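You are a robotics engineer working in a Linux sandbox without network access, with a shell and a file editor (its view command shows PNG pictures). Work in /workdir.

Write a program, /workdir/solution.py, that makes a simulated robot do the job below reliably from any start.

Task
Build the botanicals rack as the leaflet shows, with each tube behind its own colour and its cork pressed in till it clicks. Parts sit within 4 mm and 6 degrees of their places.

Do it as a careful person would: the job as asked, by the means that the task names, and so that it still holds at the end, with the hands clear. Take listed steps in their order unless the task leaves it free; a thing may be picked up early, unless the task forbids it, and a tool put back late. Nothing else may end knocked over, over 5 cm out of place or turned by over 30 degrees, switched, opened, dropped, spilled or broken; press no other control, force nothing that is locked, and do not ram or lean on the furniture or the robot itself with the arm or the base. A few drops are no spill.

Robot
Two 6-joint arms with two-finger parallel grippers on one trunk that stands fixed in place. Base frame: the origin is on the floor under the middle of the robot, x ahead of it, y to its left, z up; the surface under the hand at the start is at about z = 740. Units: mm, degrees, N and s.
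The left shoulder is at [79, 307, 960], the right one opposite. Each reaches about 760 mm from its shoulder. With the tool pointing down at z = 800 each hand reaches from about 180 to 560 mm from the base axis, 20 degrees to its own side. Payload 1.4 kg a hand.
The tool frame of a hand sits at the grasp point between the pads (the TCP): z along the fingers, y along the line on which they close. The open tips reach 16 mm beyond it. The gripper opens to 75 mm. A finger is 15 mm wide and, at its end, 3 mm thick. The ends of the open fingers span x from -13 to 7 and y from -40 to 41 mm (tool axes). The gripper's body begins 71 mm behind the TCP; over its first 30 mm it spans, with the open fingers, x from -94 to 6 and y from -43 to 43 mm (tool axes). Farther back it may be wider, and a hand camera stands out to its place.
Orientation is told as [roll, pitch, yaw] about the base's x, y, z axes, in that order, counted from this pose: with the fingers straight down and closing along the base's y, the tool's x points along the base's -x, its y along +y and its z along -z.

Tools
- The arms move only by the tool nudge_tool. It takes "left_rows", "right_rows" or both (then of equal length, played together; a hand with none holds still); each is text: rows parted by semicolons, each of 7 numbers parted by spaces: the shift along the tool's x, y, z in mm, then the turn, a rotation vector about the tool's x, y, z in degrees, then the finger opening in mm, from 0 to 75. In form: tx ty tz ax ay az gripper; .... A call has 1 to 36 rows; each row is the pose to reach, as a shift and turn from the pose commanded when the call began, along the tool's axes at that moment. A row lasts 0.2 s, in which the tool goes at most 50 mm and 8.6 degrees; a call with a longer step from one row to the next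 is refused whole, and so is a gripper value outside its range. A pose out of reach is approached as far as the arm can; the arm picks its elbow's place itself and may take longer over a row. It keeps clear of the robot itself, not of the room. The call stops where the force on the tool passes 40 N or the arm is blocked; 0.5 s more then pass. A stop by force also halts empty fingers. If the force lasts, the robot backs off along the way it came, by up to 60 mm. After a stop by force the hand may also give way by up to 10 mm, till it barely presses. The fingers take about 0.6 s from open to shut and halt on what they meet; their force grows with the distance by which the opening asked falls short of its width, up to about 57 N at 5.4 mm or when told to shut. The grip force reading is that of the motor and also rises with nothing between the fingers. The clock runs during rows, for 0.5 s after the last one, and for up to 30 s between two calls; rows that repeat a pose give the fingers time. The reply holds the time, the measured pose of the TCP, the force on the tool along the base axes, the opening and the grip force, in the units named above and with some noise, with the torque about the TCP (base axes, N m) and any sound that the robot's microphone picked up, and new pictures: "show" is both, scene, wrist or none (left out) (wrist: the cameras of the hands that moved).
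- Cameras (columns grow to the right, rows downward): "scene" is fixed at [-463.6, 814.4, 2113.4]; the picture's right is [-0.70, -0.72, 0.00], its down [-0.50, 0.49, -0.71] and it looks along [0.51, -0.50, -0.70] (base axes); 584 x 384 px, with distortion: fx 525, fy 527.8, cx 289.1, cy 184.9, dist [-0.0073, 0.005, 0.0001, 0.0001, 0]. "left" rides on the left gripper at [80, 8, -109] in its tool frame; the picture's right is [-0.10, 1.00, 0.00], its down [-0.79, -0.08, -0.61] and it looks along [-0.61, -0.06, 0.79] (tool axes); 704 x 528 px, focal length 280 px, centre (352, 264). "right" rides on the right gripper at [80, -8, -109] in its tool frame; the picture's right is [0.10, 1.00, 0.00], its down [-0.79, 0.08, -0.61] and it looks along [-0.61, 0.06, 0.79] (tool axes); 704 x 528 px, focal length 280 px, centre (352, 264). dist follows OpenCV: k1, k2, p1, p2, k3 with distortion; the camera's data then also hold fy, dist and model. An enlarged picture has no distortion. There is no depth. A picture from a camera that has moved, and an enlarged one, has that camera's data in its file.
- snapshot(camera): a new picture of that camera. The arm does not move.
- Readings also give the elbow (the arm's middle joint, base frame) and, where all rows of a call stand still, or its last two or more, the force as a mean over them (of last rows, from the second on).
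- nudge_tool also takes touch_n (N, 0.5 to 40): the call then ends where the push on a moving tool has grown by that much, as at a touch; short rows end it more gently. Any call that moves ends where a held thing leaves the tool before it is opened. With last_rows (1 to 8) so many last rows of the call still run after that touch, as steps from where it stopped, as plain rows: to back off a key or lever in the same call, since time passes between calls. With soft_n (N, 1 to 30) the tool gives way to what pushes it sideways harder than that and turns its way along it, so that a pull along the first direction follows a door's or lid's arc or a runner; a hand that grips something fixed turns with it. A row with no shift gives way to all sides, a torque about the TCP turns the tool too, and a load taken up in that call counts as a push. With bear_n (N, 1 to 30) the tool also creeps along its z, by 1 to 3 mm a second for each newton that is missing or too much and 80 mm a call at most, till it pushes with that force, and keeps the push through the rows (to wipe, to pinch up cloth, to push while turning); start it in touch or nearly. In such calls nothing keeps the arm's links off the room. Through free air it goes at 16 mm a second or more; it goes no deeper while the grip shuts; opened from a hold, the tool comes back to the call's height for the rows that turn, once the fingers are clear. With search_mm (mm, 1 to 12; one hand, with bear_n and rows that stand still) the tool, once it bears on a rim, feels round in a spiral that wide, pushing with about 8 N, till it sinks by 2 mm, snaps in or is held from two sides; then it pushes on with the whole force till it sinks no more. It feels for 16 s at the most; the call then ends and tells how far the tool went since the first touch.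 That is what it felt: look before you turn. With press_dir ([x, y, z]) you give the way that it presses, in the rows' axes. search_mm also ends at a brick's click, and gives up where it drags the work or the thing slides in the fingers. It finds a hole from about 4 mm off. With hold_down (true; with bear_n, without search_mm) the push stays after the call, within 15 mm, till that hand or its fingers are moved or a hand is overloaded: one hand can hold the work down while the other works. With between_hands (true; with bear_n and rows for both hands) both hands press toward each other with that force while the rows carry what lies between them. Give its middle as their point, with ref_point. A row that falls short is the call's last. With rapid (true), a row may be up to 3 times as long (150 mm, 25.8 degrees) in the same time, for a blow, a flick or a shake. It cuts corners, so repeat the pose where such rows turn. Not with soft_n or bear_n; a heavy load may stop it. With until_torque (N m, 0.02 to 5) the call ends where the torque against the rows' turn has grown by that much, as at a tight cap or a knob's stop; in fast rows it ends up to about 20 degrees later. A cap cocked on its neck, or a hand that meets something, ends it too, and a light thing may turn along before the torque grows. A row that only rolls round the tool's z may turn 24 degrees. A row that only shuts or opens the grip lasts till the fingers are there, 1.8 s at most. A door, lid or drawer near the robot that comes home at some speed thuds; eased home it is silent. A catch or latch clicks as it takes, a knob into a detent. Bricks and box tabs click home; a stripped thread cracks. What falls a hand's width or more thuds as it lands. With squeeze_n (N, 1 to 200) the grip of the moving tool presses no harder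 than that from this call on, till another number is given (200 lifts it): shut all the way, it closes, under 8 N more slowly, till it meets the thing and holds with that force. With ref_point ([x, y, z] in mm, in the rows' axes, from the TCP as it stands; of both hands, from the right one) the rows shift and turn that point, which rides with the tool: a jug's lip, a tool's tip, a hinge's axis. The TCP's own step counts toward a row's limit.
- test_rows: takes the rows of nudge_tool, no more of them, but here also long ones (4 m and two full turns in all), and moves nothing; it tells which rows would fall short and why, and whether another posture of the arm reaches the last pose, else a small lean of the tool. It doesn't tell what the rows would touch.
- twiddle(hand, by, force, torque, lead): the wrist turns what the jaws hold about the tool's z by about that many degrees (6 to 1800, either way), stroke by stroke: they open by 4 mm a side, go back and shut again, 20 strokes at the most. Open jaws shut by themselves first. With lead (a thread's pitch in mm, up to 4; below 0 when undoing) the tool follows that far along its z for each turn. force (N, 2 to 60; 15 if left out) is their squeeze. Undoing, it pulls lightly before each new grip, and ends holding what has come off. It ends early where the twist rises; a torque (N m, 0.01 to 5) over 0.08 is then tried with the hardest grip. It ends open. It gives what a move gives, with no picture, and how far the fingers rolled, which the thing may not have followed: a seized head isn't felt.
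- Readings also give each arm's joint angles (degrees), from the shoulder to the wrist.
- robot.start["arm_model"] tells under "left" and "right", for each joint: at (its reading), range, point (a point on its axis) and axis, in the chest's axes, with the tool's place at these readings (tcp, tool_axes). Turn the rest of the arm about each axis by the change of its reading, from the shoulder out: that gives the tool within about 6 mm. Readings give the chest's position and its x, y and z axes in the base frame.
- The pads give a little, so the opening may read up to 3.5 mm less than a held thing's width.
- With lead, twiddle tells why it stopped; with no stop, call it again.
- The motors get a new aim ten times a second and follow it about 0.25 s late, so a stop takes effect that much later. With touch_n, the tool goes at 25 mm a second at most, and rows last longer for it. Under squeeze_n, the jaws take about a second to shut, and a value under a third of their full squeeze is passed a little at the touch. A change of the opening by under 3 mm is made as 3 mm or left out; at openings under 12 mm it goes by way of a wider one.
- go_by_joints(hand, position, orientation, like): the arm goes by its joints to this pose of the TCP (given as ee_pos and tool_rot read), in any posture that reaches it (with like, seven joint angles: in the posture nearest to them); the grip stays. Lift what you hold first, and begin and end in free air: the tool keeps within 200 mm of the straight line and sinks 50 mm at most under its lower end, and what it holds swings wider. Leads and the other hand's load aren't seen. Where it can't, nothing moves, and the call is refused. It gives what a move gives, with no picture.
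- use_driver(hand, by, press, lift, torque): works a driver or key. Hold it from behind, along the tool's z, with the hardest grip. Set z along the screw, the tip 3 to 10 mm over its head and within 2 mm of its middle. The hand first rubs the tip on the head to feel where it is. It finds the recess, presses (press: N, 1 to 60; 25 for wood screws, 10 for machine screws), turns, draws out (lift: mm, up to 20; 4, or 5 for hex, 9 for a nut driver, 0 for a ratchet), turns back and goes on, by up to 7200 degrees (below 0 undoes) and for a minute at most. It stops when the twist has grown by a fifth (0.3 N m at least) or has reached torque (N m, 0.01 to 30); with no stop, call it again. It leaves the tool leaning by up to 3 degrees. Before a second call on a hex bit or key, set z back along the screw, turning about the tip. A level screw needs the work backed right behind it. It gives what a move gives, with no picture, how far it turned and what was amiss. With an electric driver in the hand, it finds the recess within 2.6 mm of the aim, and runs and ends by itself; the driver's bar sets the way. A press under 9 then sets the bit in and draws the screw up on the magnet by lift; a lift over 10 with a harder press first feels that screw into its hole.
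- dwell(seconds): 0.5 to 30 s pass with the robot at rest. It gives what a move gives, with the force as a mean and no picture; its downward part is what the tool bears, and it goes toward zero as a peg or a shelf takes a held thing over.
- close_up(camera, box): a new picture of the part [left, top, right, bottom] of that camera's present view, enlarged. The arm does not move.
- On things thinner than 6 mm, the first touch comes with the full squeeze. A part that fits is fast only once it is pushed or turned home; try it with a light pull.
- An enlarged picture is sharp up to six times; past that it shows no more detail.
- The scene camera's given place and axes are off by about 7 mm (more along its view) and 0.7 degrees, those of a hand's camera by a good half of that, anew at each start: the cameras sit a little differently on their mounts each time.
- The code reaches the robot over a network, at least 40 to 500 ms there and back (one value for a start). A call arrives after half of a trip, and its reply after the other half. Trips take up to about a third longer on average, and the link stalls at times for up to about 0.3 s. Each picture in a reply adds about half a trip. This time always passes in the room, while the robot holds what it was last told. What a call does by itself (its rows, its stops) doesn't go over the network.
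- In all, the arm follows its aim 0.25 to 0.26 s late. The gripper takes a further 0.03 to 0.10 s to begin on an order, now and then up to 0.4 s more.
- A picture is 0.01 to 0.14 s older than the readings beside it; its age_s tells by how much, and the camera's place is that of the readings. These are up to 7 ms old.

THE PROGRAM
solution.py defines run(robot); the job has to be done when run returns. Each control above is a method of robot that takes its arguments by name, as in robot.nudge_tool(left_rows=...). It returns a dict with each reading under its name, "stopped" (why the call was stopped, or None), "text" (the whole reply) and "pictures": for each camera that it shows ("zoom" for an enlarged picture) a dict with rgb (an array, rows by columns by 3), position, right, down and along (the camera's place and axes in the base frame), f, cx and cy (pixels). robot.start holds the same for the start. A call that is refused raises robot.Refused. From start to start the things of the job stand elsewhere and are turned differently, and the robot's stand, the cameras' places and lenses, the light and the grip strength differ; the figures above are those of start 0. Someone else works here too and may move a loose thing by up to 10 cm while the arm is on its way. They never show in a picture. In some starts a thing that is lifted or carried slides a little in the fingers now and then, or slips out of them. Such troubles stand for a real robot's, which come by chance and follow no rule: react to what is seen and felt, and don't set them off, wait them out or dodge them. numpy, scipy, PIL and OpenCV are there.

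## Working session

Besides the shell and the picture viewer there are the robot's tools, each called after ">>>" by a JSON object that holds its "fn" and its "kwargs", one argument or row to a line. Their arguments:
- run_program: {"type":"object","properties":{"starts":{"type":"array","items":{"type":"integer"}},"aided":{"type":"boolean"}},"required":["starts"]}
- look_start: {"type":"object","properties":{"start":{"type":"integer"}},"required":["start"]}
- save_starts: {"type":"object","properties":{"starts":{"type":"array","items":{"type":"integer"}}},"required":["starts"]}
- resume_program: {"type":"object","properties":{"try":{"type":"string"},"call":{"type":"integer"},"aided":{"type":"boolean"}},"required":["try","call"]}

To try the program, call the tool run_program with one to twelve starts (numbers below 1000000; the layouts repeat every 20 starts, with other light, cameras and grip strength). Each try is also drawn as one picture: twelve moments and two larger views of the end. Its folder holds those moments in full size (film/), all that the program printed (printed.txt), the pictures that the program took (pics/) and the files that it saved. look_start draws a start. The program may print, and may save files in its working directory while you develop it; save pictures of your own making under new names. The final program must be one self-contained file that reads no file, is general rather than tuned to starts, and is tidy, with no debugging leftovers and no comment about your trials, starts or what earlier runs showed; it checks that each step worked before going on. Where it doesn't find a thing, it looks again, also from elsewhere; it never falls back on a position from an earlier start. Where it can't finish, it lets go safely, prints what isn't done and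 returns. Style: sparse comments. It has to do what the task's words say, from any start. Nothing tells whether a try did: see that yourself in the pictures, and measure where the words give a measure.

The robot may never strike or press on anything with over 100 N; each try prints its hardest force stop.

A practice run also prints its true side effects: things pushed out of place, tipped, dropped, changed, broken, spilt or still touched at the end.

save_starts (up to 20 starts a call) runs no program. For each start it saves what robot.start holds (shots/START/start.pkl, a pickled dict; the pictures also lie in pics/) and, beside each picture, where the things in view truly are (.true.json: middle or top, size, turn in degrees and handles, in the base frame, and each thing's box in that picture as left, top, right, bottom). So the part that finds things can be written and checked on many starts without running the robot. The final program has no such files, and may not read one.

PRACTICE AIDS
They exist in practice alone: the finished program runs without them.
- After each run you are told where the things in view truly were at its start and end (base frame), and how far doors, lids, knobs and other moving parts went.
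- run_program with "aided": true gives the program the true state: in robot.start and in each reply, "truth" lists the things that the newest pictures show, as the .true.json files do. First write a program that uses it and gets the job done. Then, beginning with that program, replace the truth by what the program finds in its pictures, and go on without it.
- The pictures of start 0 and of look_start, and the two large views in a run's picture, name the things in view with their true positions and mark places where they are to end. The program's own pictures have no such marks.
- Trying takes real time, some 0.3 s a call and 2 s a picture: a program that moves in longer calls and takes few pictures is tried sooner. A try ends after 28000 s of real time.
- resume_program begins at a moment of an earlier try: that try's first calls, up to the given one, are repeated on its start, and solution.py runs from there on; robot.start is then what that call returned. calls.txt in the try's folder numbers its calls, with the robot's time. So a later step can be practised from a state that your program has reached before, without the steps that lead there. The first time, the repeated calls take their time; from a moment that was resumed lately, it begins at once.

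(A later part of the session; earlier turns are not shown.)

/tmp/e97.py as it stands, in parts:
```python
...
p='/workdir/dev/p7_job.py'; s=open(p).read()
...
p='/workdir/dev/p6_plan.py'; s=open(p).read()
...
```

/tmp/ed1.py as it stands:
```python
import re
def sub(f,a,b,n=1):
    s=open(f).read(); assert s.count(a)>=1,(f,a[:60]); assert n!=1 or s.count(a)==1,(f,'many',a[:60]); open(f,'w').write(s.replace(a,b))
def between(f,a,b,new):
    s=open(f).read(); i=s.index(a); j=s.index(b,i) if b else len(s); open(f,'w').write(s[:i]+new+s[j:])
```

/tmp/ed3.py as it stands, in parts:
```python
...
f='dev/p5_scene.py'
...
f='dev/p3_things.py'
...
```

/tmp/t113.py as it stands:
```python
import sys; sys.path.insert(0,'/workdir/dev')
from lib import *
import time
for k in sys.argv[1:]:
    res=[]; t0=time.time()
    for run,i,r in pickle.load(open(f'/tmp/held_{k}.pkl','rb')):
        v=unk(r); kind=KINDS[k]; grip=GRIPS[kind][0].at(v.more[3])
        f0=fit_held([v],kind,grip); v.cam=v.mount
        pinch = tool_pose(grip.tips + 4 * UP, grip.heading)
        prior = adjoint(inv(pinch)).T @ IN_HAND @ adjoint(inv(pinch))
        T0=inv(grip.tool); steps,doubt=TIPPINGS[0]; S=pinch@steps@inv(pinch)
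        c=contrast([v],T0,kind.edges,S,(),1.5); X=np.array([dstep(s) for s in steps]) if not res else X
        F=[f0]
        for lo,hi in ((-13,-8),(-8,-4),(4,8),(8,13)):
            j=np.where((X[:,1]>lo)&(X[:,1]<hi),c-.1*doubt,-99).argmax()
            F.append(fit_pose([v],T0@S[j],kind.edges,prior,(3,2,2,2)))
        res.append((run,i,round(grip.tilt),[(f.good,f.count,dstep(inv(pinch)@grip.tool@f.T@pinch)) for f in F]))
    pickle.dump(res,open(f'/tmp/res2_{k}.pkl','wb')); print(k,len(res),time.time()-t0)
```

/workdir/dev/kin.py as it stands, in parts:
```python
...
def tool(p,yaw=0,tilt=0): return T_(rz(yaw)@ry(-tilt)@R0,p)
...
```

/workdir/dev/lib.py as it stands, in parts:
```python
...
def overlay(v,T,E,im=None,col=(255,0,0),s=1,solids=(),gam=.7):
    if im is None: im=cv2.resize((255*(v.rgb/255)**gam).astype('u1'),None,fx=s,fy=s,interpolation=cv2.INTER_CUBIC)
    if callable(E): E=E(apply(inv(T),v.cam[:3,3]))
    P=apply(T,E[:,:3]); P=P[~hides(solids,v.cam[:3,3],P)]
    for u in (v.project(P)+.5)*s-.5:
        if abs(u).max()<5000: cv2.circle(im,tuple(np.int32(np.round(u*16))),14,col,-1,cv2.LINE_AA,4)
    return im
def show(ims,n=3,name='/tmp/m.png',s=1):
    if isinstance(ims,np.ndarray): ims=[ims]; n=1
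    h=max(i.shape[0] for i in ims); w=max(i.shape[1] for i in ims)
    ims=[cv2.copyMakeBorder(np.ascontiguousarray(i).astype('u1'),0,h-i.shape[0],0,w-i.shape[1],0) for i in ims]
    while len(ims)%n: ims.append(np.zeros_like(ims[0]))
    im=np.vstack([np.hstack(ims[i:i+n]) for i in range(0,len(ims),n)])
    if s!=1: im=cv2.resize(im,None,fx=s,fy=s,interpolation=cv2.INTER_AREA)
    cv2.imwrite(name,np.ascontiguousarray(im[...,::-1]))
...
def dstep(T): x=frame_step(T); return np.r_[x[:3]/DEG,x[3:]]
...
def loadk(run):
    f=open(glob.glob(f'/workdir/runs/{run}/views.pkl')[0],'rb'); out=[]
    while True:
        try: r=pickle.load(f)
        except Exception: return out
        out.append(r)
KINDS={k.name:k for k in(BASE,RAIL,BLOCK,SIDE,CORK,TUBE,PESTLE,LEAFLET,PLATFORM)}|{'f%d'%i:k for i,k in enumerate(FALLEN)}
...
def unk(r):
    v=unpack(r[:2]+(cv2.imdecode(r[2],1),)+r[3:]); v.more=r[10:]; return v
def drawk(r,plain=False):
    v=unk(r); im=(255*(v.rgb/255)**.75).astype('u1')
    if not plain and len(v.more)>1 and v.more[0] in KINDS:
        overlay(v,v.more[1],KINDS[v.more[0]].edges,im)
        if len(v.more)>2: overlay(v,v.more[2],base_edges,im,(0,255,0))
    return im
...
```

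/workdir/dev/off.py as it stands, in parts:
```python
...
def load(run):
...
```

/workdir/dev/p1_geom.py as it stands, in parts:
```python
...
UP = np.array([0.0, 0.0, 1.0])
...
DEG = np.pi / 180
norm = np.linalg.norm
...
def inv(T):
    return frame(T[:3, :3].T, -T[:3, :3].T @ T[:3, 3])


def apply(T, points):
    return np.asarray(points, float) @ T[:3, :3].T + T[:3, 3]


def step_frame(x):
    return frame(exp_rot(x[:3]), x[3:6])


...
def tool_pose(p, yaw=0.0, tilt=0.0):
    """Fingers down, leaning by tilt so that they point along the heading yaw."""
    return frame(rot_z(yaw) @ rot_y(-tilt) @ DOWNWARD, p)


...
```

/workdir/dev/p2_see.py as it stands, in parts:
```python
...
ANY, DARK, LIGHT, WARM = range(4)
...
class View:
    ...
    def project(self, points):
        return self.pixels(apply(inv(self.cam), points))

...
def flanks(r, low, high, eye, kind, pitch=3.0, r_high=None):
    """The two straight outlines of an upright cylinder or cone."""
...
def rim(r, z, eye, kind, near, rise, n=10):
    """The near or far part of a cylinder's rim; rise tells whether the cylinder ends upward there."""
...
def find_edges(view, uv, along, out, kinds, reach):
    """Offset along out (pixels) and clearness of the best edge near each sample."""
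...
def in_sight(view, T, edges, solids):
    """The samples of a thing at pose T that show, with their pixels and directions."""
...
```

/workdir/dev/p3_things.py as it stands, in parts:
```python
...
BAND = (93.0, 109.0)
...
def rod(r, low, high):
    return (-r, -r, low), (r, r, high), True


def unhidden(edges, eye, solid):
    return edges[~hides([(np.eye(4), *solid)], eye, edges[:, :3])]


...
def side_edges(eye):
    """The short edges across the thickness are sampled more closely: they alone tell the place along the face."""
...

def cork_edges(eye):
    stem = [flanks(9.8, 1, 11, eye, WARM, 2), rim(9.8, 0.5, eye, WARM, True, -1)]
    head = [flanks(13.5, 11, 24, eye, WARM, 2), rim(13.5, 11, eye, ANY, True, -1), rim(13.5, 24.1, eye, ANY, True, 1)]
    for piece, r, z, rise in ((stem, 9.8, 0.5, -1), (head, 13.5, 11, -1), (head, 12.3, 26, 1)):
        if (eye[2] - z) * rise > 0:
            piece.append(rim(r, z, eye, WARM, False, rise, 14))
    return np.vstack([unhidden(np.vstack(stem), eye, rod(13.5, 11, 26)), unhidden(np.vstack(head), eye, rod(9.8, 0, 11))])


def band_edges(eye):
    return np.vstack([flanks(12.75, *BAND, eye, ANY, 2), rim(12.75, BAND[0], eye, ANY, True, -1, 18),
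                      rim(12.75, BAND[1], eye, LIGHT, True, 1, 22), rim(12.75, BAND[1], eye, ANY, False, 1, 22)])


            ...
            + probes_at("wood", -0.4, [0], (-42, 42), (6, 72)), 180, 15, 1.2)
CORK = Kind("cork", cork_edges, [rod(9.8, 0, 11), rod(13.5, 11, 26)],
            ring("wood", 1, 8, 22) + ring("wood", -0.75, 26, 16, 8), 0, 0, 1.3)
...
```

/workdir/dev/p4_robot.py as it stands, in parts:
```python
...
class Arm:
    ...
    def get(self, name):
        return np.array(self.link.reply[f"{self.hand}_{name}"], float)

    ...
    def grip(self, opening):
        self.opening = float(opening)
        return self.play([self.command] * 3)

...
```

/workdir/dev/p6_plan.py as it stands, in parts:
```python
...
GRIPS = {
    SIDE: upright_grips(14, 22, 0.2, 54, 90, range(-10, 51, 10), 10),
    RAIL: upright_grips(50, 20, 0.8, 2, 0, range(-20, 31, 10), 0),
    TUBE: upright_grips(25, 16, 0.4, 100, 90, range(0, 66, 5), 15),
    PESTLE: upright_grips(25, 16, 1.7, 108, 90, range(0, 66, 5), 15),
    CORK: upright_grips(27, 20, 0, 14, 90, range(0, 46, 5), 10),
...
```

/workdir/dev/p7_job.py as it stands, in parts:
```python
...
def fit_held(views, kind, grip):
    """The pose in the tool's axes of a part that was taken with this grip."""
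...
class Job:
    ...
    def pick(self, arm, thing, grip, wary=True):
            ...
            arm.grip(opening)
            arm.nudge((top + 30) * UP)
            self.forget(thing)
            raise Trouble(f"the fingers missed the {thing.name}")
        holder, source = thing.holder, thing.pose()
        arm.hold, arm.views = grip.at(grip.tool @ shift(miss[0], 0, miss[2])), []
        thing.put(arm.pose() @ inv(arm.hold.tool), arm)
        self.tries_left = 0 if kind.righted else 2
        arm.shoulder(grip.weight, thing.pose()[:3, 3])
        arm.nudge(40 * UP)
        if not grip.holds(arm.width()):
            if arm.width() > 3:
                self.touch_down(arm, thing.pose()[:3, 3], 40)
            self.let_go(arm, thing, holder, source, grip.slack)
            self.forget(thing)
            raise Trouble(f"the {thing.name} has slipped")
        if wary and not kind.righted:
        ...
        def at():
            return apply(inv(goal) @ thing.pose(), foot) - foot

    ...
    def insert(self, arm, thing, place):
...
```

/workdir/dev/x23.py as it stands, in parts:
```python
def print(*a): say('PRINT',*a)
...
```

```bash
cd /workdir; cat > /tmp/t114.py <<'EOF'
import sys; sys.path.insert(0,'/workdir/dev')
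from lib import *
out=[]
for d in sorted(glob.glob('/workdir/runs/04[0-3]*/views.pkl')):
    run=d.split('/')[-2]
    for i,r in enumerate(loadk(run)):
        if r[0]=='held' and run!='040_start158': out.append((run,i,r))
for k in ('pestle','side','cork','rail','tube'):
    pickle.dump([o for o in out if o[2][10]==k],open(f'/tmp/held_{k}.pkl','wb'))
EOF
python3 /tmp/t114.py; (OMP_NUM_THREADS=1 python3 /tmp/t113.py cork & OMP_NUM_THREADS=1 python3 /tmp/t113.py side pestle; wait); cat > /tmp/t115.py <<'EOF'
import pickle,numpy as np
np.set_printoptions(precision=1,suppress=True,linewidth=170)
for k in ('side','pestle','cork'):
    R=pickle.load(open(f'/tmp/res2_{k}.pkl','rb')); print(k,len(R),np.percentile([F[0][0] for *_,F in R],[2,10,25,50,75]).round(2).tolist())
    for run,i,t,F in R:
        b=max(F[1:],key=lambda f:f[0])
        if b[0]>F[0][0]+.07 and abs(b[2]-F[0][2]).max()>2: print(' ',run[:3],run[-3:],i,t,'%.2f'%F[0][0],F[0][2][[1,3,5]],'%.2f'%b[0],b[2][[1,3,5]])
EOF
python3 /tmp/t115.py | head -80
```

```text
cork 523 57.44624972343445
side 246 67.3579409122467
pestle 107 22.229284048080444
side 246 [0.63, 0.72, 0.78, 0.85, 0.91]
  040 150 16 40 0.70 [ 2.1  1.1 -1.8] 0.83 [ 4.9 -0.4 -1.5]
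  040 150 17 40 0.79 [ 2.   1.1 -1.8] 0.92 [ 9.1 -1.3 -2.1]
  040 161 15 10 0.53 [ 1.7  0.2 -0.3] 0.62 [11.7  1.  17.1]
  042 162 25 10 0.72 [-0.1  0.8 -0.3] 0.80 [ 4.1  6.3 -3.1]
  042 165 28 40 0.88 [-1.1  0.5 -0.4] 0.98 [ 5.3 -3.8  1. ]
  042 165 29 40 0.84 [-1.1  0.6 -0.4] 0.96 [ 4.6 -3.3  0.9]
  042 167 25 0 0.63 [-0.6  2.2 -3.1] 0.74 [ 4.4  3.6 -2.6]
  042 171 17 40 0.60 [-1.7 -5.6  3.2] 0.68 [-3.9 -2.1  1.3]
  043 162 17 20 0.70 [-0.1  3.3 -2.4] 1.00 [-10.3   7.    4.1]
  043 162 18 20 0.67 [ 0.1  2.9 -2.2] 0.96 [-9.1  5.5  5.1]
  043 162 19 20 0.72 [0.8 0.7 0.5] 0.85 [-7.1  5.7  5.4]
  043 162 28 20 0.66 [ 0.1  3.2 -2.3] 0.91 [-10.3   7.1   4.1]
  043 162 29 20 0.70 [-0.   3.3 -2.4] 0.88 [-10.4   7.1   4.1]
  043 162 30 20 0.64 [ 0.1 -1.2  4.6] 0.88 [-10.4   7.1   4.1]
  043 162 38 20 0.64 [-4.8  0.   7.3] 0.98 [-10.4   6.7   4.2]
  043 174 26 30 0.58 [-0.3 -0.9 -0.4] 0.71 [10.9 -6.  -0.6]
  043 174 27 30 0.69 [ 1.4 -1.   3.1] 0.83 [10.4 -5.5  3.4]
  043 175 29 20 0.73 [ 0.8  1.  -1.3] 0.84 [ 9.3 -5.4  0.7]
  043 175 30 20 0.81 [ 1.6  0.2 -1. ] 0.88 [ 4.  -1.7 -0.3]
pestle 107 [0.67, 0.73, 0.78, 0.82, 0.86]
  040 150 107 25 0.62 [7.3 1.3 1.5] 0.74 [ 9.1 -3.   4.2]
  040 153 153 60 0.81 [1.9 0.3 1. ] 0.88 [ 4.2 -0.2  1.1]
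  042 162 114 60 0.62 [ 0.1  0.1 -3. ] 0.81 [ 5.  -4.9 -3.1]
  042 168 109 25 0.81 [0.  0.1 0.1] 0.90 [ 4.  -2.8  2.6]
  042 169 106 60 0.82 [ 1.6 -0.1 -4.3] 0.93 [ 4.7 -3.7 -5. ]
  042 169 107 60 0.67 [ 0.4  0.1 -4.3] 0.80 [ 4.7 -3.8 -5. ]
  043 162 153 60 0.87 [0.6 0.6 0.5] 0.97 [ 3.6 -0.7  0.5]
  043 162 154 60 0.82 [0.5 0.3 0.5] 0.90 [ 4.6 -4.   0. ]
  043 170 108 25 0.70 [-0.1  0.7 -0.8] 0.77 [ 9.1 -3.   4.4]
  043 170 109 25 0.75 [-0.2  0.8 -0.9] 0.89 [ 3.8 -0.9  1.4]
  043 183 105 30 0.74 [ 0.6  0.4 -0.2] 0.84 [ 4.5 -4.4 -3. ]
  043 183 106 30 0.73 [ 0.6  0.4 -0.1] 0.80 [ 4.6 -4.2 -3.5]
cork 523 [0.44, 0.52, 0.59, 0.71, 0.82]
  040 153 80 40 0.51 [-0.   0.3  0.4] 0.74 [ 4.2  4.3 -1. ]
  040 153 85 35 0.51 [ 1.2 -0.6  0.4] 0.72 [ 3.2  0.6 -0. ]
  040 153 100 25 0.50 [0.3 0.  0.2] 0.61 [ 4.1  1.7 -1. ]
  040 154 77 25 0.50 [ 0.1 -0.4 -0. ] 0.58 [ 6.   1.7 -1.7]
  040 154 79 25 0.53 [ 0.2 -0.1 -0.2] 0.67 [ 4.1  1.6 -1.4]
  040 155 80 40 0.49 [0.3 1.3 0. ] 0.62 [-4.   1.1  0.6]
  040 155 82 40 0.44 [ 0.   1.9 -0.1] 0.56 [-4.4  1.1  0.7]
  041 176 118 35 0.45 [ 0.5  1.3 -1.2] 0.55 [ 5.9  6.2 -2.9]
  041 176 120 35 0.41 [ 0.2  0.1 -0.3] 0.58 [-4.3 -0.1  0.2]
  042 158 81 25 0.62 [0.  0.3 0.1] 0.69 [ 3.6  1.  -0.6]
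  042 158 82 25 0.54 [0.1 0.1 0.1] 0.69 [ 3.7  1.8 -1.1]
  042 158 86 45 0.56 [-0.3 -0.9  0.2] 0.65 [ 3.6  0.4 -0.4]
  042 158 88 45 0.41 [ 1.3  0.3 -0.1] 0.62 [ 3.5  0.3 -0.4]
  042 158 89 45 0.44 [-0.1 -1.   0.2] 0.66 [ 3.5  0.2 -0.4]
  042 158 92 40 0.45 [ 0.2  0.3 -0.4] 0.57 [ 4.2  2.2 -0.3]
  042 158 93 40 0.44 [-0.   0.1  0.8] 0.65 [3.8 0.5 0.2]
  042 158 95 40 0.42 [ 0.1  0.3 -0.4] 0.51 [-4.1 -1.7  1.6]
  042 158 107 30 0.56 [-0.2  2.  -0.4] 0.66 [ 3.7  3.5 -1.4]
  042 162 79 25 0.59 [ 0.8 -0.4  0.3] 0.68 [ 3.8  0.6 -0.3]
  042 163 100 35 0.54 [ 0.9 -0.  -0.1] 0.63 [-4.2  0.1  0.5]
  042 163 101 35 0.49 [ 0.6  0.1 -0. ] 0.57 [ 4.2 -0.1  0.4]
  042 163 102 35 0.39 [ 0.4  0.  -0. ] 0.60 [ 4.  -0.   0.3]
  042 164 118 30 0.49 [ 0.  -1.4  1.6] 0.56 [3.9 0.3 0.5]
  042 165 105 35 0.44 [0.  0.1 0.2] 0.51 [-4.3 -0.2  0.8]
  042 165 107 35 0.46 [-0.   0.1  0.4] 0.54 [ 3.6  0.8 -0.3]
  042 168 86 35 0.42 [ 0.5 -0.1 -1.2] 0.67 [-4.1 -1.3  0.3]
  042 168 87 35 0.54 [ 0.3 -0.1 -0.8] 0.67 [-4.1 -1.3  0.3]
  042 168 88 35 0.39 [ 0.2 -0.1 -1.3] 0.69 [-4.2 -1.4  0.3]
  042 169 76 30 0.61 [ 0.4 -0.3 -0.1] 0.68 [-4.4  0.1  0.4]
  042 171 97 25 0.49 [ 0.4 -0.1  0.1] 0.71 [ 3.7  0.5 -0.4]
  042 171 113 35 0.40 [-0.2  0.  -3. ] 0.58 [ 4.1  0.3 -2.8]
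  042 171 114 35 0.54 [-0.   0.1 -3. ] 0.62 [-4.2 -1.7 -1. ]
  042 171 115 35 0.50 [-0.1  0.1 -3. ] 0.65 [-4.1 -1.6 -1.1]
  043 162 125 25 0.50 [ 0.8  0.1 -0.1] 0.58 [-4.4  2.8 -0.7]
  043 173 79 40 0.46 [ 0.9 -1.9  0.3] 0.56 [ 3.5  0.4 -0.3]
  043 173 80 40 0.62 [-0.2  0.4  0.1] 0.71 [ 4.1  3.2 -1.2]
  043 173 86 35 0.47 [ 0.2 -1.2  0.3] 0.55 [ 3.7 -0.9 -0.2]
  043 173 93 30 0.61 [ 0.1 -0.1  0.2] 0.70 [ 4.2  1.8 -1. ]
  043 174 94 25 0.54 [ 0.4 -0.   0.2] 0.68 [ 3.7  0.6 -0.3]
  043 175 84 35 0.39 [0.3 0.1 0.2] 0.49 [ 3.9  0.7 -0. ]
  043 177 87 30 0.53 [ 0.5 -0.3 -0. ] 0.72 [ 3.6  0.5 -0.5]
  043 177 93 25 0.49 [ 0.6 -0.5  0.2] 0.56 [ 6.1  0.3 -0.8]
  043 178 99 45 0.63 [-0.1  2.1 -0.4] 0.71 [ 3.8  4.8 -1.3]
  043 178 101 45 0.49 [ 0.2  1.6 -0.5] 0.62 [ 3.7  4.6 -1.4]
  043 178 106 45 0.63 [ 2.1 -1.6 -0.4] 0.75 [ 4.   3.3 -1.3]
  043 178 111 40 0.46 [0.  0.5 0. ] 0.59 [-4.3 -0.   0.6]
```

```bash
cd /workdir; cat > /tmp/t116.py <<'EOF'
import sys; sys.path.insert(0,'/workdir/dev')
from lib import *
H={(run[:3],run[-3:],i):r for run,i,r in pickle.load(open('/tmp/held_cork.pkl','rb'))}
R={(run[:3],run[-3:],i):F for run,i,t,F in pickle.load(open('/tmp/res2_cork.pkl','rb'))}
ims=[]
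for key in (('042','168',88),('042','158',89),('043','177',87),('043','178',101)):
    v=unk(H[key]); grip=GRIPS[CORK][0].at(v.more[3]); v.cam=v.mount; pinch = tool_pose(grip.tips + 4 * UP, grip.heading)
    F=R[key]; row=[]
    for f in (None,F[0],max(F[1:],key=lambda f:f[0])):
        x=(f or F[0])[2]; T=inv(grip.tool)@pinch@step_frame(np.r_[x[:3]*DEG,x[3:]])@inv(pinch)
        im=overlay(v,T,CORK.edges if f else np.zeros((0,10)),s=1.5); c=np.int32(v.project(apply(T,np.array([[0,0,13.]])))[0]*1.5)
        ims.append(cv2.getRectSubPix(im,(340,330),(float(c[0]),float(c[1]))))
        if f: print(key,f[:2],apply(inv(T),v.cam[:3,3]))
show([ims[3*c+r] for r in range(3) for c in range(4)],4)
EOF
python3 /tmp/t116.py; sed -n '/^def rim/,/^def [a-qs-z]/p;/^def edge_matches/,/^def contrast/p' dev/p2_see.py
```

```text
('042', '168', 88) (np.float64(0.3902439024390244), 41) [ -10.83 -142.43   69.24]
('042', '168', 88) (np.float64(0.6923076923076923), 39) [ -10.89 -139.29   81.78]
('042', '158', 89) (np.float64(0.43902439024390244), 41) [  -2.58 -150.28   44.62]
('042', '158', 89) (np.float64(0.6585365853658537), 41) [  -2.72 -150.35   34.65]
('043', '177', 87) (np.float64(0.5277777777777778), 36) [  -8.41 -126.95   76.45]
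('043', '177', 87) (np.float64(0.717948717948718), 39) [  -8.61 -129.13   68.99]
('043', '178', 101) (np.float64(0.4878048780487805), 41) [   8.13 -146.62   47.96]
('043', '178', 101) (np.float64(0.625), 40) [   8.24 -145.22   38.21]
def rim(r, z, eye, kind, near, rise, n=10):
    """The near or far part of a cylinder's rim; rise tells whether the cylinder ends upward there."""
    a, b = facing(r, eye)
    a, b = (a, b) if near else (b, a + 2 * np.pi)
    rows = arc(0, 0, z, r, kind, a, b, max(1, round(n * (b - a) / np.pi)), rise)
    if near == (rise * (eye[2] - z) > 0):
        rows[:, 6:9] = rise * UP
    return rows


def hides(solids, eye, points):
def edge_matches(view, T, edges, solids, reach):
    """Pairs the samples of a thing at pose T with edges in the picture."""
    edges, uv, along, out = in_sight(view, T, edges, solids)
    if not len(edges):
        return edges[:, :3], uv, out, np.zeros(0)
    offset, clear = find_edges(view, uv, along, out, edges[:, 9], reach)
    return edges[:, :3], uv + offset[:, None] * out, out, clear


def contrast(views, T, edges_of, steps, solids, grain):
```

View /tmp/m.png

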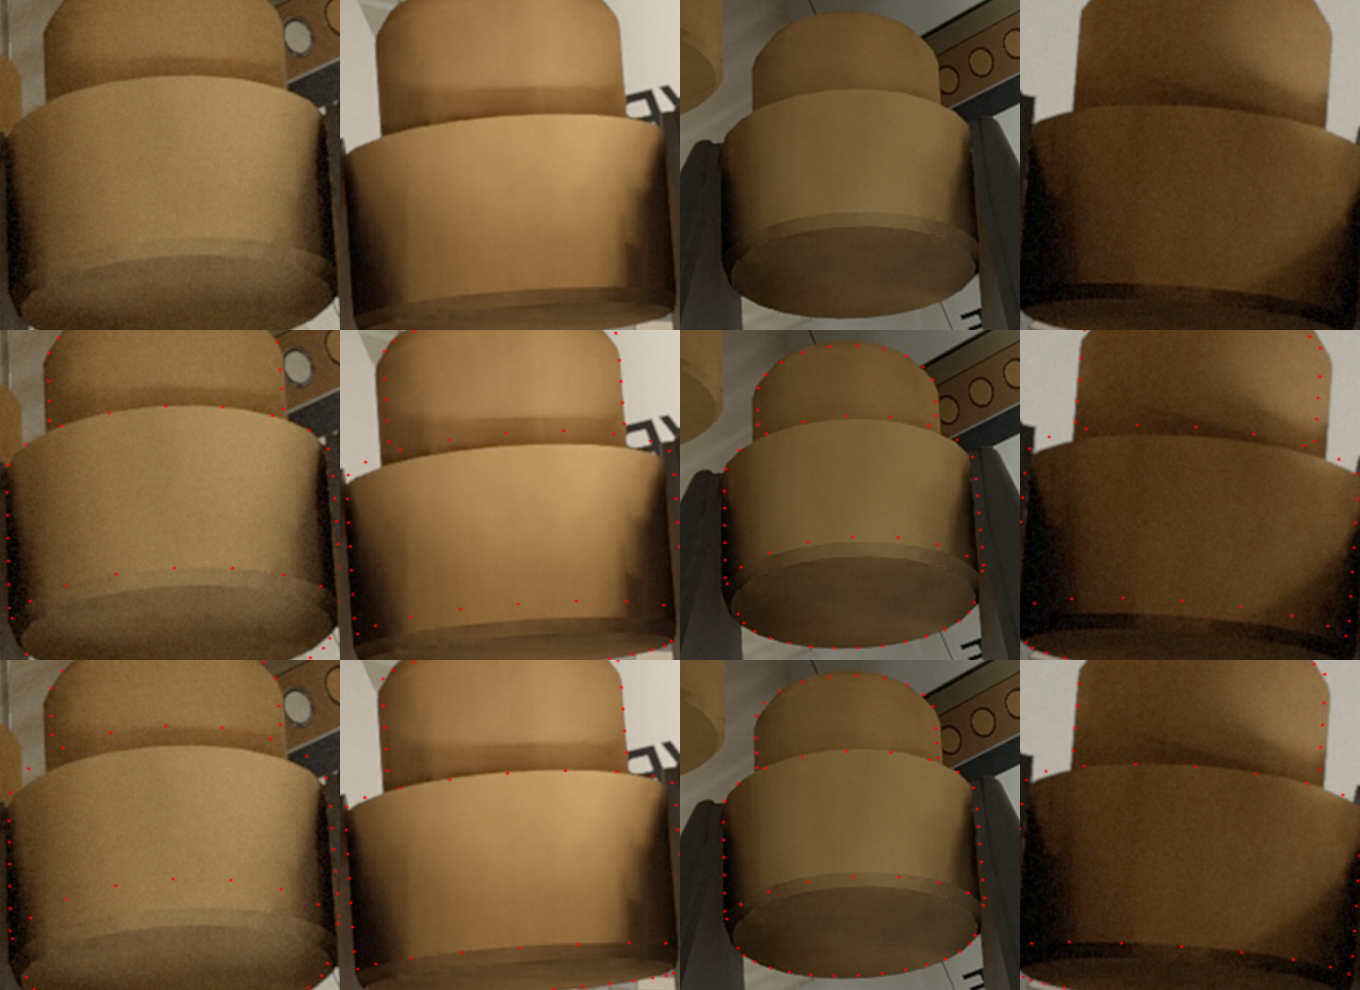

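```bash
cd /workdir; sed -n '/^def line/,/^def hides/p;/^def in_sight/,/^def edge_matches/p;/^def find_edges/,/^def [a-eg-z]/p' dev/p2_see.py | head -130; cat > /tmp/t117.py <<'EOF'
import sys; sys.path.insert(0,'/workdir/dev')
from lib import *
H={(run[:3],run[-3:],i):r for run,i,r in pickle.load(open('/tmp/held_cork.pkl','rb'))}
ims=[]
for key in (('042','158',89),('043','178',101)):
    v=unk(H[key]); ims.append(drawk(H[key],True))
show(ims,2)
EOF
python3 /tmp/t117.py
```

```text
def line(a, b, out, kind, pitch=4.0, margin=1.5):
    a, b = np.array(a, float), np.array(b, float)
    length = norm(b - a)
    n = max(1, int((length - 2 * margin) / pitch + 0.5))
    along = margin + (np.arange(n) + 0.5) / n * (length - 2 * margin)
    rest = np.r_[(b - a) / length, out, kind]
    return np.c_[a + along[:, None] * rest[:3], np.tile(rest, (n, 1))]


def moved(T, rows):
    return np.c_[apply(T, rows[:, :3]), rows[:, 3:6] @ T[:3, :3].T, rows[:, 6:9] @ T[:3, :3].T, rows[:, 9]]


def rectangle(x, y, z, hx, hy, kind, pitch=4.0):
    return np.vstack(
        [line((x + s * hx, y - hy, z), (x + s * hx, y + hy, z), (s, 0, 0), kind, pitch) for s in (-1, 1)]
        + [line((x - hx, y + s * hy, z), (x + hx, y + s * hy, z), (0, s, 0), kind, pitch) for s in (-1, 1)])


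def arc(x, y, z, r, kind, start=0.0, end=2 * np.pi, n=16, rise=0.0):
    a = start + (np.arange(n) + 0.5) / n * (end - start)
    c, s, o = np.cos(a), np.sin(a), np.zeros(n)
    return np.c_[x + r * c, y + r * s, z + o, -s, c, o, c, s, rise + o, kind + o]


def rounded(rows, eye, radius):
    """Moves outline samples of sharp edges to where an edge of this radius shows."""
    across = unit(np.cross(rows[:, 3:6], rows[:, :3] - eye))
    across *= np.sign((across * rows[:, 6:9]).sum(1, keepdims=True))
    rows[:, :3] += radius * (across - rows[:, 6:9])
    return rows


def box_edges(low, high, eye, kind, inner=None, pitch=4.0, radius=0.0):
    """Outline of a box seen from eye; with inner, also the edges between seen faces."""
    ends, rows = (np.array(low, float), np.array(high, float)), [np.zeros((0, 10))]
    for i, j, si, sj in itertools.product(range(3), range(3), (0, 1), (0, 1)):
        if i >= j:
            continue
        seen = [(eye[k] - ends[s][k]) * (2 * s - 1) > 0 for k, s in ((i, si), (j, sj))]
        if not any(seen) or (all(seen) and inner is None):
            continue
        a, b, out = ends[0].copy(), ends[1].copy(), np.zeros(3)
        a[i] = b[i] = ends[si][i]
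        a[j] = b[j] = ends[sj][j]
        out[i], out[j] = 2 * si - 1, 2 * sj - 1
        if all(seen):
            rows.append(line(a - 0.3 * radius * out, b - 0.3 * radius * out, out, inner, pitch))
        else:
            rows.append(rounded(line(a, b, out, kind, pitch), eye, radius))
    return np.vstack(rows)


def facing(r, eye):
    """The span of angles over which an upright cylinder of radius r faces the eye."""
    heading, half = np.arctan2(eye[1], eye[0]), np.arccos(min(r / norm(eye[:2]), 1))
    return heading - half, heading + half


def flanks(r, low, high, eye, kind, pitch=3.0, r_high=None):
    """The two straight outlines of an upright cylinder or cone."""
    r_high = r if r_high is None else r_high
    level = r + (r_high - r) * (eye[2] - low) / (high - low)
    if norm(eye[:2]) < abs(level) + 2:
        return np.zeros((0, 10))
    outs = [np.array([np.cos(a), np.sin(a), 0]) for a in facing(level, eye)]
    return np.vstack([line(r * o + low * UP, r_high * o + high * UP, o, kind, pitch, 0.5) for o in outs])


def rim(r, z, eye, kind, near, rise, n=10):
    """The near or far part of a cylinder's rim; rise tells whether the cylinder ends upward there."""
    a, b = facing(r, eye)
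    a, b = (a, b) if near else (b, a + 2 * np.pi)
    rows = arc(0, 0, z, r, kind, a, b, max(1, round(n * (b - a) / np.pi)), rise)
    if near == (rise * (eye[2] - z) > 0):
        rows[:, 6:9] = rise * UP
    return rows


def hides(solids, eye, points):
def find_edges(view, uv, along, out, kinds, reach):
    """Offset along out (pixels) and clearness of the best edge near each sample."""
    step = max(0.5, reach / 16)
    s = np.arange(-int(reach / step) - 4, int(reach / step) + 5) * step
    spots = uv[:, None] + s[None, :, None] * out[:, None]
    offsets = np.array([-2, -1, 0, 1, 2]) * max(0.8, view.f / 500)
    grey, warm = (sum(sample(image, spots + k * along[:, None]) for k in offsets) / 5
                  for image in (view.grey, view.warm))

    def slope(p):
        return (p[:, 4:] + 2 * p[:, 3:-1] - 2 * p[:, 1:-3] - p[:, :-4]) / 4

    dg, dw, level = slope(grey), slope(warm), (grey[:, 4:] + grey[:, :-4]) / 2 + 25
    s, kinds = s[2:-2], kinds[:, None]
    sharp = np.select([kinds == DARK, kinds == LIGHT, kinds == WARM],
                      [dg / level, -dg / level, abs(dg) / level * 0.6 - dw * 0.8],
                      np.hypot(dg / level, dw * 0.6))
    peak = (sharp[:, 1:-1] >= sharp[:, :-2]) & (sharp[:, 1:-1] >= sharp[:, 2:])
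    score = np.sqrt(np.clip(sharp[:, 1:-1], 0, None)) * np.exp(-0.5 * (s[1:-1] / reach) ** 2) * peak
    i, rows = score.argmax(1) + 1, np.arange(len(uv))
    tied = np.where((kinds == DARK) | (kinds == LIGHT), sharp * level / level[rows, i][:, None], sharp)
    a, b, c = tied[rows, i - 1], tied[rows, i], tied[rows, i + 1]
    offset = s[i] + step * np.clip((a - c) / np.minimum(2 * (a - 2 * b + c), -1e-6), -1.5, 1.5)
    return offset, np.clip((b - 0.015) / 0.05, 0, 1) * (score.max(1) > 0)


def in_sight(view, T, edges, solids):
def in_sight(view, T, edges, solids):
    """The samples of a thing at pose T that show, with their pixels and directions."""
    to_cam = inv(view.cam) @ T
    X = apply(to_cam, edges[:, :3])
    uv = view.pixels(X)
    along = unit(view.pixels(apply(to_cam, edges[:, :3] + 0.2 * edges[:, 3:6])) - uv)
    out = along[:, ::-1] * [1, -1]
    outward = view.pixels(apply(to_cam, edges[:, :3] + 0.2 * edges[:, 6:9])) - uv
    out *= np.where((out * outward).sum(1) < 0, -1, 1)[:, None]
    keep = (X[:, 2] > 15) & ((uv > 5) & (uv < view.size - 6)).all(1)
    if view.free is not None:
        for side in (-2, 2):
            keep &= sample(view.free, uv + side * out) > 0.5
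    keep &= ~hides(solids, view.cam[:3, 3], apply(T, edges[:, :3]))
    return edges[keep], uv[keep], along[keep], out[keep]


def edge_matches(view, T, edges, solids, reach):
```

View /tmp/m.png

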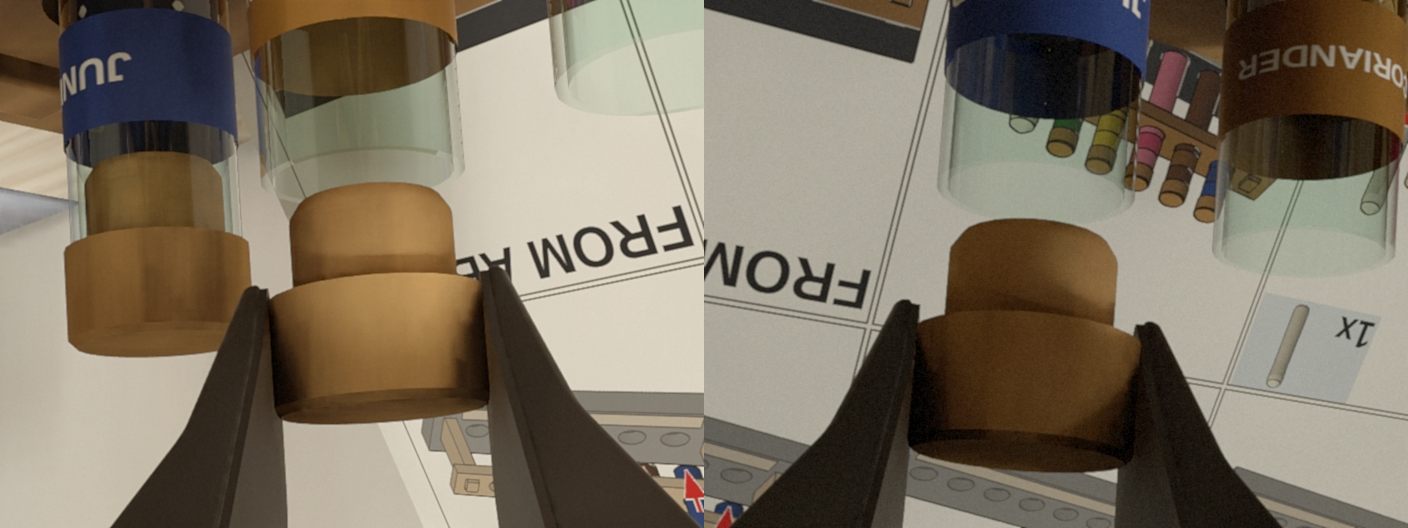

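```bash
cd /workdir; cat > /tmp/t118.py <<'EOF'
import sys; sys.path.insert(0,'/workdir/dev')
from lib import *
H=pickle.load(open('/tmp/held_cork.pkl','rb'))[::4]
P=dict(rb=8.8,rs=10.2,zt=2.5,zh=12,rh=13.5,zc=25,rt=12.5)
def groups(eye,p):
    G={'stem':flanks(p['rs'],p['zt'],p['zh'],eye,WARM,2),'bot':rim(p['rb'],0,eye,WARM,True,-1)[2:-2],'head':flanks(p['rh'],p['zh'],p['zc'],eye,WARM,2),
       'low':rim(p['rh'],p['zh'],eye,ANY,True,-1),'cham':rim(p['rh'],p['zc'],eye,ANY,True,1)}
    if eye[2]>26: G['top']=rim(p['rt'],26,eye,WARM,False,1,14); G['ntop']=rim(p['rt'],26,eye,ANY,True,1)
    for k in('stem','bot'): G[k]=unhidden(G[k],eye,rod(13.5,12,26))
    return G
res={}
for run,i,r in H:
    v=unk(r); grip=GRIPS[CORK][0].at(v.more[3]); CORK.edges=lambda eye: np.vstack([g for k,g in groups(eye,P).items() if k!='ntop'])
    f=fit_held([v],CORK,grip); v.cam=v.mount; eye=apply(inv(f.T),v.cam[:3,3]); el=np.degrees(np.arctan2(eye[2]-13,norm(eye[:2]))); b=int(el//15)
    res.setdefault(('good',b),[]).append(f.good); res.setdefault(('y',b),[]).append(dstep(grip.tool@f.T)[4]); res.setdefault(('z',b),[]).append(dstep(grip.tool@f.T)[5])
    for k,g in groups(eye,P).items():
        e,uv,al,out=in_sight(v,f.T,g,())
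        if len(e):
            off,cl=find_edges(v,uv,al,out,e[:,9],.7*v.f/norm(eye)); res.setdefault((k,b),[]).extend((off*norm(eye)/v.f)[cl>.2]); res.setdefault((k+'?',b),[]).extend(cl>.2)
for k in 'good y z stem bot head low cham top ntop'.split():
    print(k,' | '.join('%5.2f±%.2f %s'%(np.median(res[k,b]),np.subtract(*np.percentile(res[k,b],[75,25]))/1.35,'%.1f'%np.mean(res[k+'?',b]) if (k+'?',b) in res else len(res[k,b])) if len(res.get((k,b),[])) else '-' for b in range(5)))
EOF
python3 /tmp/t118.py
```

```text
good  0.88±0.09 3 |  0.91±0.08 36 |  0.93±0.03 78 |  0.93±0.02 14 | -
y -0.52±0.35 3 | -0.78±0.67 36 | -0.83±0.44 78 | -0.76±0.69 14 | -
z  0.19±0.13 3 | -0.03±0.47 36 |  0.18±0.33 78 |  0.16±0.25 14 | -
stem -0.04±0.13 1.0 | -0.07±0.07 1.0 | -0.07±0.05 1.0 | - | -
bot  0.07±0.22 1.0 |  0.03±0.03 1.0 |  0.01±0.02 1.0 |  0.00±0.06 1.0 | -
head - | - | - | - | -
low  0.01±0.02 1.0 |  0.04±0.06 1.0 |  0.05±0.06 1.0 |  0.05±0.07 0.9 | -
cham  0.27±0.06 0.9 |  0.10±0.15 0.9 |  0.03±0.04 0.8 |  0.00±0.04 0.9 | -
top  0.00±0.04 1.0 |  0.01±0.03 1.0 |  0.02±0.04 1.0 |  0.04±0.09 1.0 | -
ntop  0.21±0.41 1.0 |  0.17±0.14 1.0 |  0.08±0.06 1.0 |  0.06±0.04 0.9 | -
```

```bash
cd /workdir; cat > /tmp/e111.py <<'EOF'
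import sys; sys.path.insert(0,'/tmp')
from ed1 import *
f='/workdir/dev/p3_things.py'
between(f,'def cork_edges','def band_edges','''def cork_edges(eye):
    stem = [flanks(10.15, 2.5, 12, eye, WARM, 2), rim(8.8, 0, eye, WARM, True, -1, 13)[2:-2]]
    head = [flanks(13.5, 12, 25, eye, WARM, 2), rim(13.5, 12, eye, ANY, True, -1), rim(13.5, 25, eye, ANY, True, 1)]
    for piece, r, z, rise in ((stem, 8.8, 0, -1), (head, 13.5, 12, -1), (head, 12.5, 26, 1)):
        if (eye[2] - z) * rise > 0:
            piece.append(rim(r, z, eye, WARM, False, rise, 14))
    return np.vstack([unhidden(np.vstack(stem), eye, CORK_HEAD), unhidden(np.vstack(head), eye, CORK_STEM)])


''')
sub(f,'''def unhidden(edges''','''CORK_STEM, CORK_HEAD = rod(10.15, 0, 12), rod(13.5, 12, 26)


def unhidden(edges''')
sub(f,'[rod(9.8, 0, 11), rod(13.5, 11, 26)]','[CORK_STEM, CORK_HEAD]')
EOF
python3 /tmp/e111.py; cat > /tmp/t119.py <<'EOF'
import sys; sys.path.insert(0,'/workdir/dev')
from lib import *
def gt(eye):
    G={'bfl':flanks(12.75, *BAND, eye, ANY, 2),'blow':rim(12.75, BAND[0], eye, ANY, True, -1, 18),'bnear':rim(12.75, BAND[1], eye, LIGHT, True, 1, 22),'bfar':rim(12.75, BAND[1], eye, ANY, False, 1, 22),
     'cont':flanks(10.8, 3, BAND[0], eye, ANY, 6),'bot':rim(10.8, 1.8, eye, ANY, True, -1, 30)[6:-6],'gnear':rim(12.5,125,eye,ANY,True,1,20)[3:-3],'gfar':rim(12.5,125,eye,ANY,False,1,20)[3:-3],'gfl':flanks(12.5,110,125,eye,ANY,2)}
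    return G
def gs(eye):
    E=side_edges(eye); x=abs(E[:,3])>.5; near=E[:,1]*eye[1]>0
    return {'foot':E[x&(E[:,2]<3)],'shoulder':E[x&(abs(E[:,2]-77)<2)&near],'farsh':E[x&(abs(E[:,2]-77)<2)&~near],'tnear':E[x&(E[:,2]>88)&near],'tfar':E[x&(E[:,2]>88)&~near],'vert':E[(abs(E[:,5])>.5)&(E[:,2]<77)],'tvert':E[(abs(E[:,5])>.5)&(E[:,2]>77)]}
def gp(eye):
    return {'fl':flanks(12.2, 9, 100, eye, ANY, 4),'cone':flanks(12.2, 100, 124, eye, ANY, r_high=13),'bot':rim(10.8, 0, eye, ANY, True, -1, 22),'near':rim(11.3, 132, eye, ANY, True, 1, 24),'far':rim(11.3, 132, eye, ANY, False, 1, 14)}
for name,groups,st in (('tube',gt,4),('side',gs,2),('pestle',gp,1)):
  res={}; K=KINDS[name]; print(name)
  for run,i,r in pickle.load(open(f'/tmp/held_{name}.pkl','rb'))[::st]:
    v=unk(r); grip=GRIPS[K][0].at(v.more[3])
    f=fit_held([v],K,grip); v.cam=v.mount; eye=apply(inv(f.T),v.cam[:3,3]); b=int((grip.tilt+.1)//15); d=dstep(grip.tool@f.T)
    for k,x in (('good',f.good),('y',d[4]),('z',d[5]),('rx',d[0])): res.setdefault((k,b),[]).append(x)
    G=groups(eye)
    for k,g in G.items():
        e,uv,al,out=in_sight(v,f.T,g,())
        if len(e):
            s=v.f/norm(eye-e[:,:3].mean(0)); off,cl=find_edges(v,uv,al,out,e[:,9],1.0*s); res.setdefault((k,b),[]).extend((off/s)[cl>.2]); res.setdefault((k+'?',b),[]).extend(cl>.2)
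  for k in 'good y z rx'.split()+list(G):
    print('%8s'%k,' | '.join('%5.2f±%.2f %s'%(np.median(res[k,b]),np.subtract(*np.percentile(res[k,b],[75,25]))/1.35,'%.1f'%np.mean(res[k+'?',b]) if (k+'?',b) in res else len(res[k,b])) if len(res.get((k,b),[])) else '-' for b in range(5)))
EOF
python3 /tmp/t119.py
```

```text
tube
    good  0.94±0.00 1 |  0.92±0.05 76 |  0.90±0.06 48 |  0.69±0.04 5 | -
       y -0.71±0.00 1 | -0.61±1.12 76 | -0.77±0.99 48 |  0.16±1.23 5 | -
       z -0.00±0.00 1 |  0.22±0.34 76 |  0.17±0.24 48 |  0.02±0.07 5 | -
      rx -0.41±0.00 1 | -0.22±0.53 76 | -0.18±0.56 48 |  0.26±0.59 5 | -
     bfl - | -0.04±0.08 1.0 | -0.02±0.07 1.0 | -0.09±0.15 1.0 | -
    blow -0.03±0.03 1.0 | -0.02±0.10 1.0 | -0.02±0.12 1.0 | -0.00±0.13 0.9 | -
   bnear -0.02±0.02 0.9 | -0.01±0.04 0.9 | -0.02±0.05 0.9 | -0.01±0.19 0.7 | -
    bfar -0.00±0.02 1.0 | -0.00±0.04 1.0 |  0.01±0.04 1.0 |  0.00±0.06 0.9 | -
    cont  0.11±0.08 1.0 |  0.12±0.19 1.0 |  0.09±0.17 1.0 |  0.08±0.18 0.8 | -
     bot -0.01±0.03 1.0 | -0.00±0.06 1.0 | -0.01±0.06 1.0 |  0.01±0.11 0.7 | -
   gnear  0.26±0.07 1.0 | -0.12±0.33 0.9 | -0.53±0.45 0.9 | -0.02±0.57 0.7 | -
    gfar -0.80±0.10 0.9 | -0.75±0.33 0.9 | -0.88±0.17 0.8 | -0.89±0.24 0.6 | -
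     gfl - | - | - | - | -
side
    good  0.86±0.08 75 |  0.89±0.08 24 |  0.84±0.10 20 |  0.94±0.03 2 | -
       y -0.22±0.57 75 | -0.04±1.21 24 | -0.54±1.89 20 | -0.53±0.45 2 | -
       z  0.05±0.62 75 |  0.35±0.59 24 |  0.02±1.28 20 |  0.36±0.03 2 | -
      rx  0.01±0.54 75 |  0.15±0.46 24 | -0.53±0.96 20 |  0.30±0.37 2 | -
    foot -0.00±0.03 1.0 | -0.01±0.04 1.0 |  0.00±0.03 1.0 |  0.01±0.02 1.0 | -
shoulder  0.01±0.16 1.0 | -0.03±0.10 1.0 | -0.06±0.24 1.0 | -0.27±0.49 0.9 | -
   farsh - | - | - | - | -
   tnear  0.27±0.48 1.0 |  0.14±0.33 1.0 |  0.05±0.50 1.0 |  0.04±0.05 1.0 | -
    tfar -0.01±0.05 1.0 | -0.00±0.03 0.9 | -0.01±0.04 1.0 | - | -
    vert  0.03±0.15 1.0 |  0.06±0.19 1.0 | -0.01±0.21 1.0 | -0.05±0.12 1.0 | -
   tvert - | - | - | - | -
pestle
    good - |  0.82±0.07 49 |  0.82±0.04 24 |  0.83±0.03 16 |  0.82±0.06 18
       y - | -0.64±0.73 49 | -1.10±0.44 24 | -2.33±0.82 16 | -1.68±1.54 18
       z - |  0.54±0.48 49 |  0.38±0.29 24 |  0.82±1.39 16 | -0.48±2.34 18
      rx - |  0.03±0.23 49 | -0.29±0.24 24 | -1.24±0.15 16 | -0.52±0.91 18
      fl - |  0.11±0.29 1.0 |  0.08±0.26 1.0 |  0.05±0.24 0.9 |  0.04±0.23 0.9
    cone - | -0.17±0.12 1.0 | -0.09±0.15 0.8 | -0.26±0.24 1.0 | -0.32±0.25 1.0
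     bot - |  0.04±0.29 1.0 |  0.04±0.33 1.0 |  0.04±0.24 1.0 |  0.02±0.18 0.8
    near - | -0.00±0.05 1.0 |  0.00±0.08 1.0 | -0.00±0.06 1.0 | -0.00±0.05 1.0
     far - |  0.14±0.40 1.0 |  0.31±0.44 1.0 | -0.30±0.59 0.8 | -0.03±0.57 0.5
```

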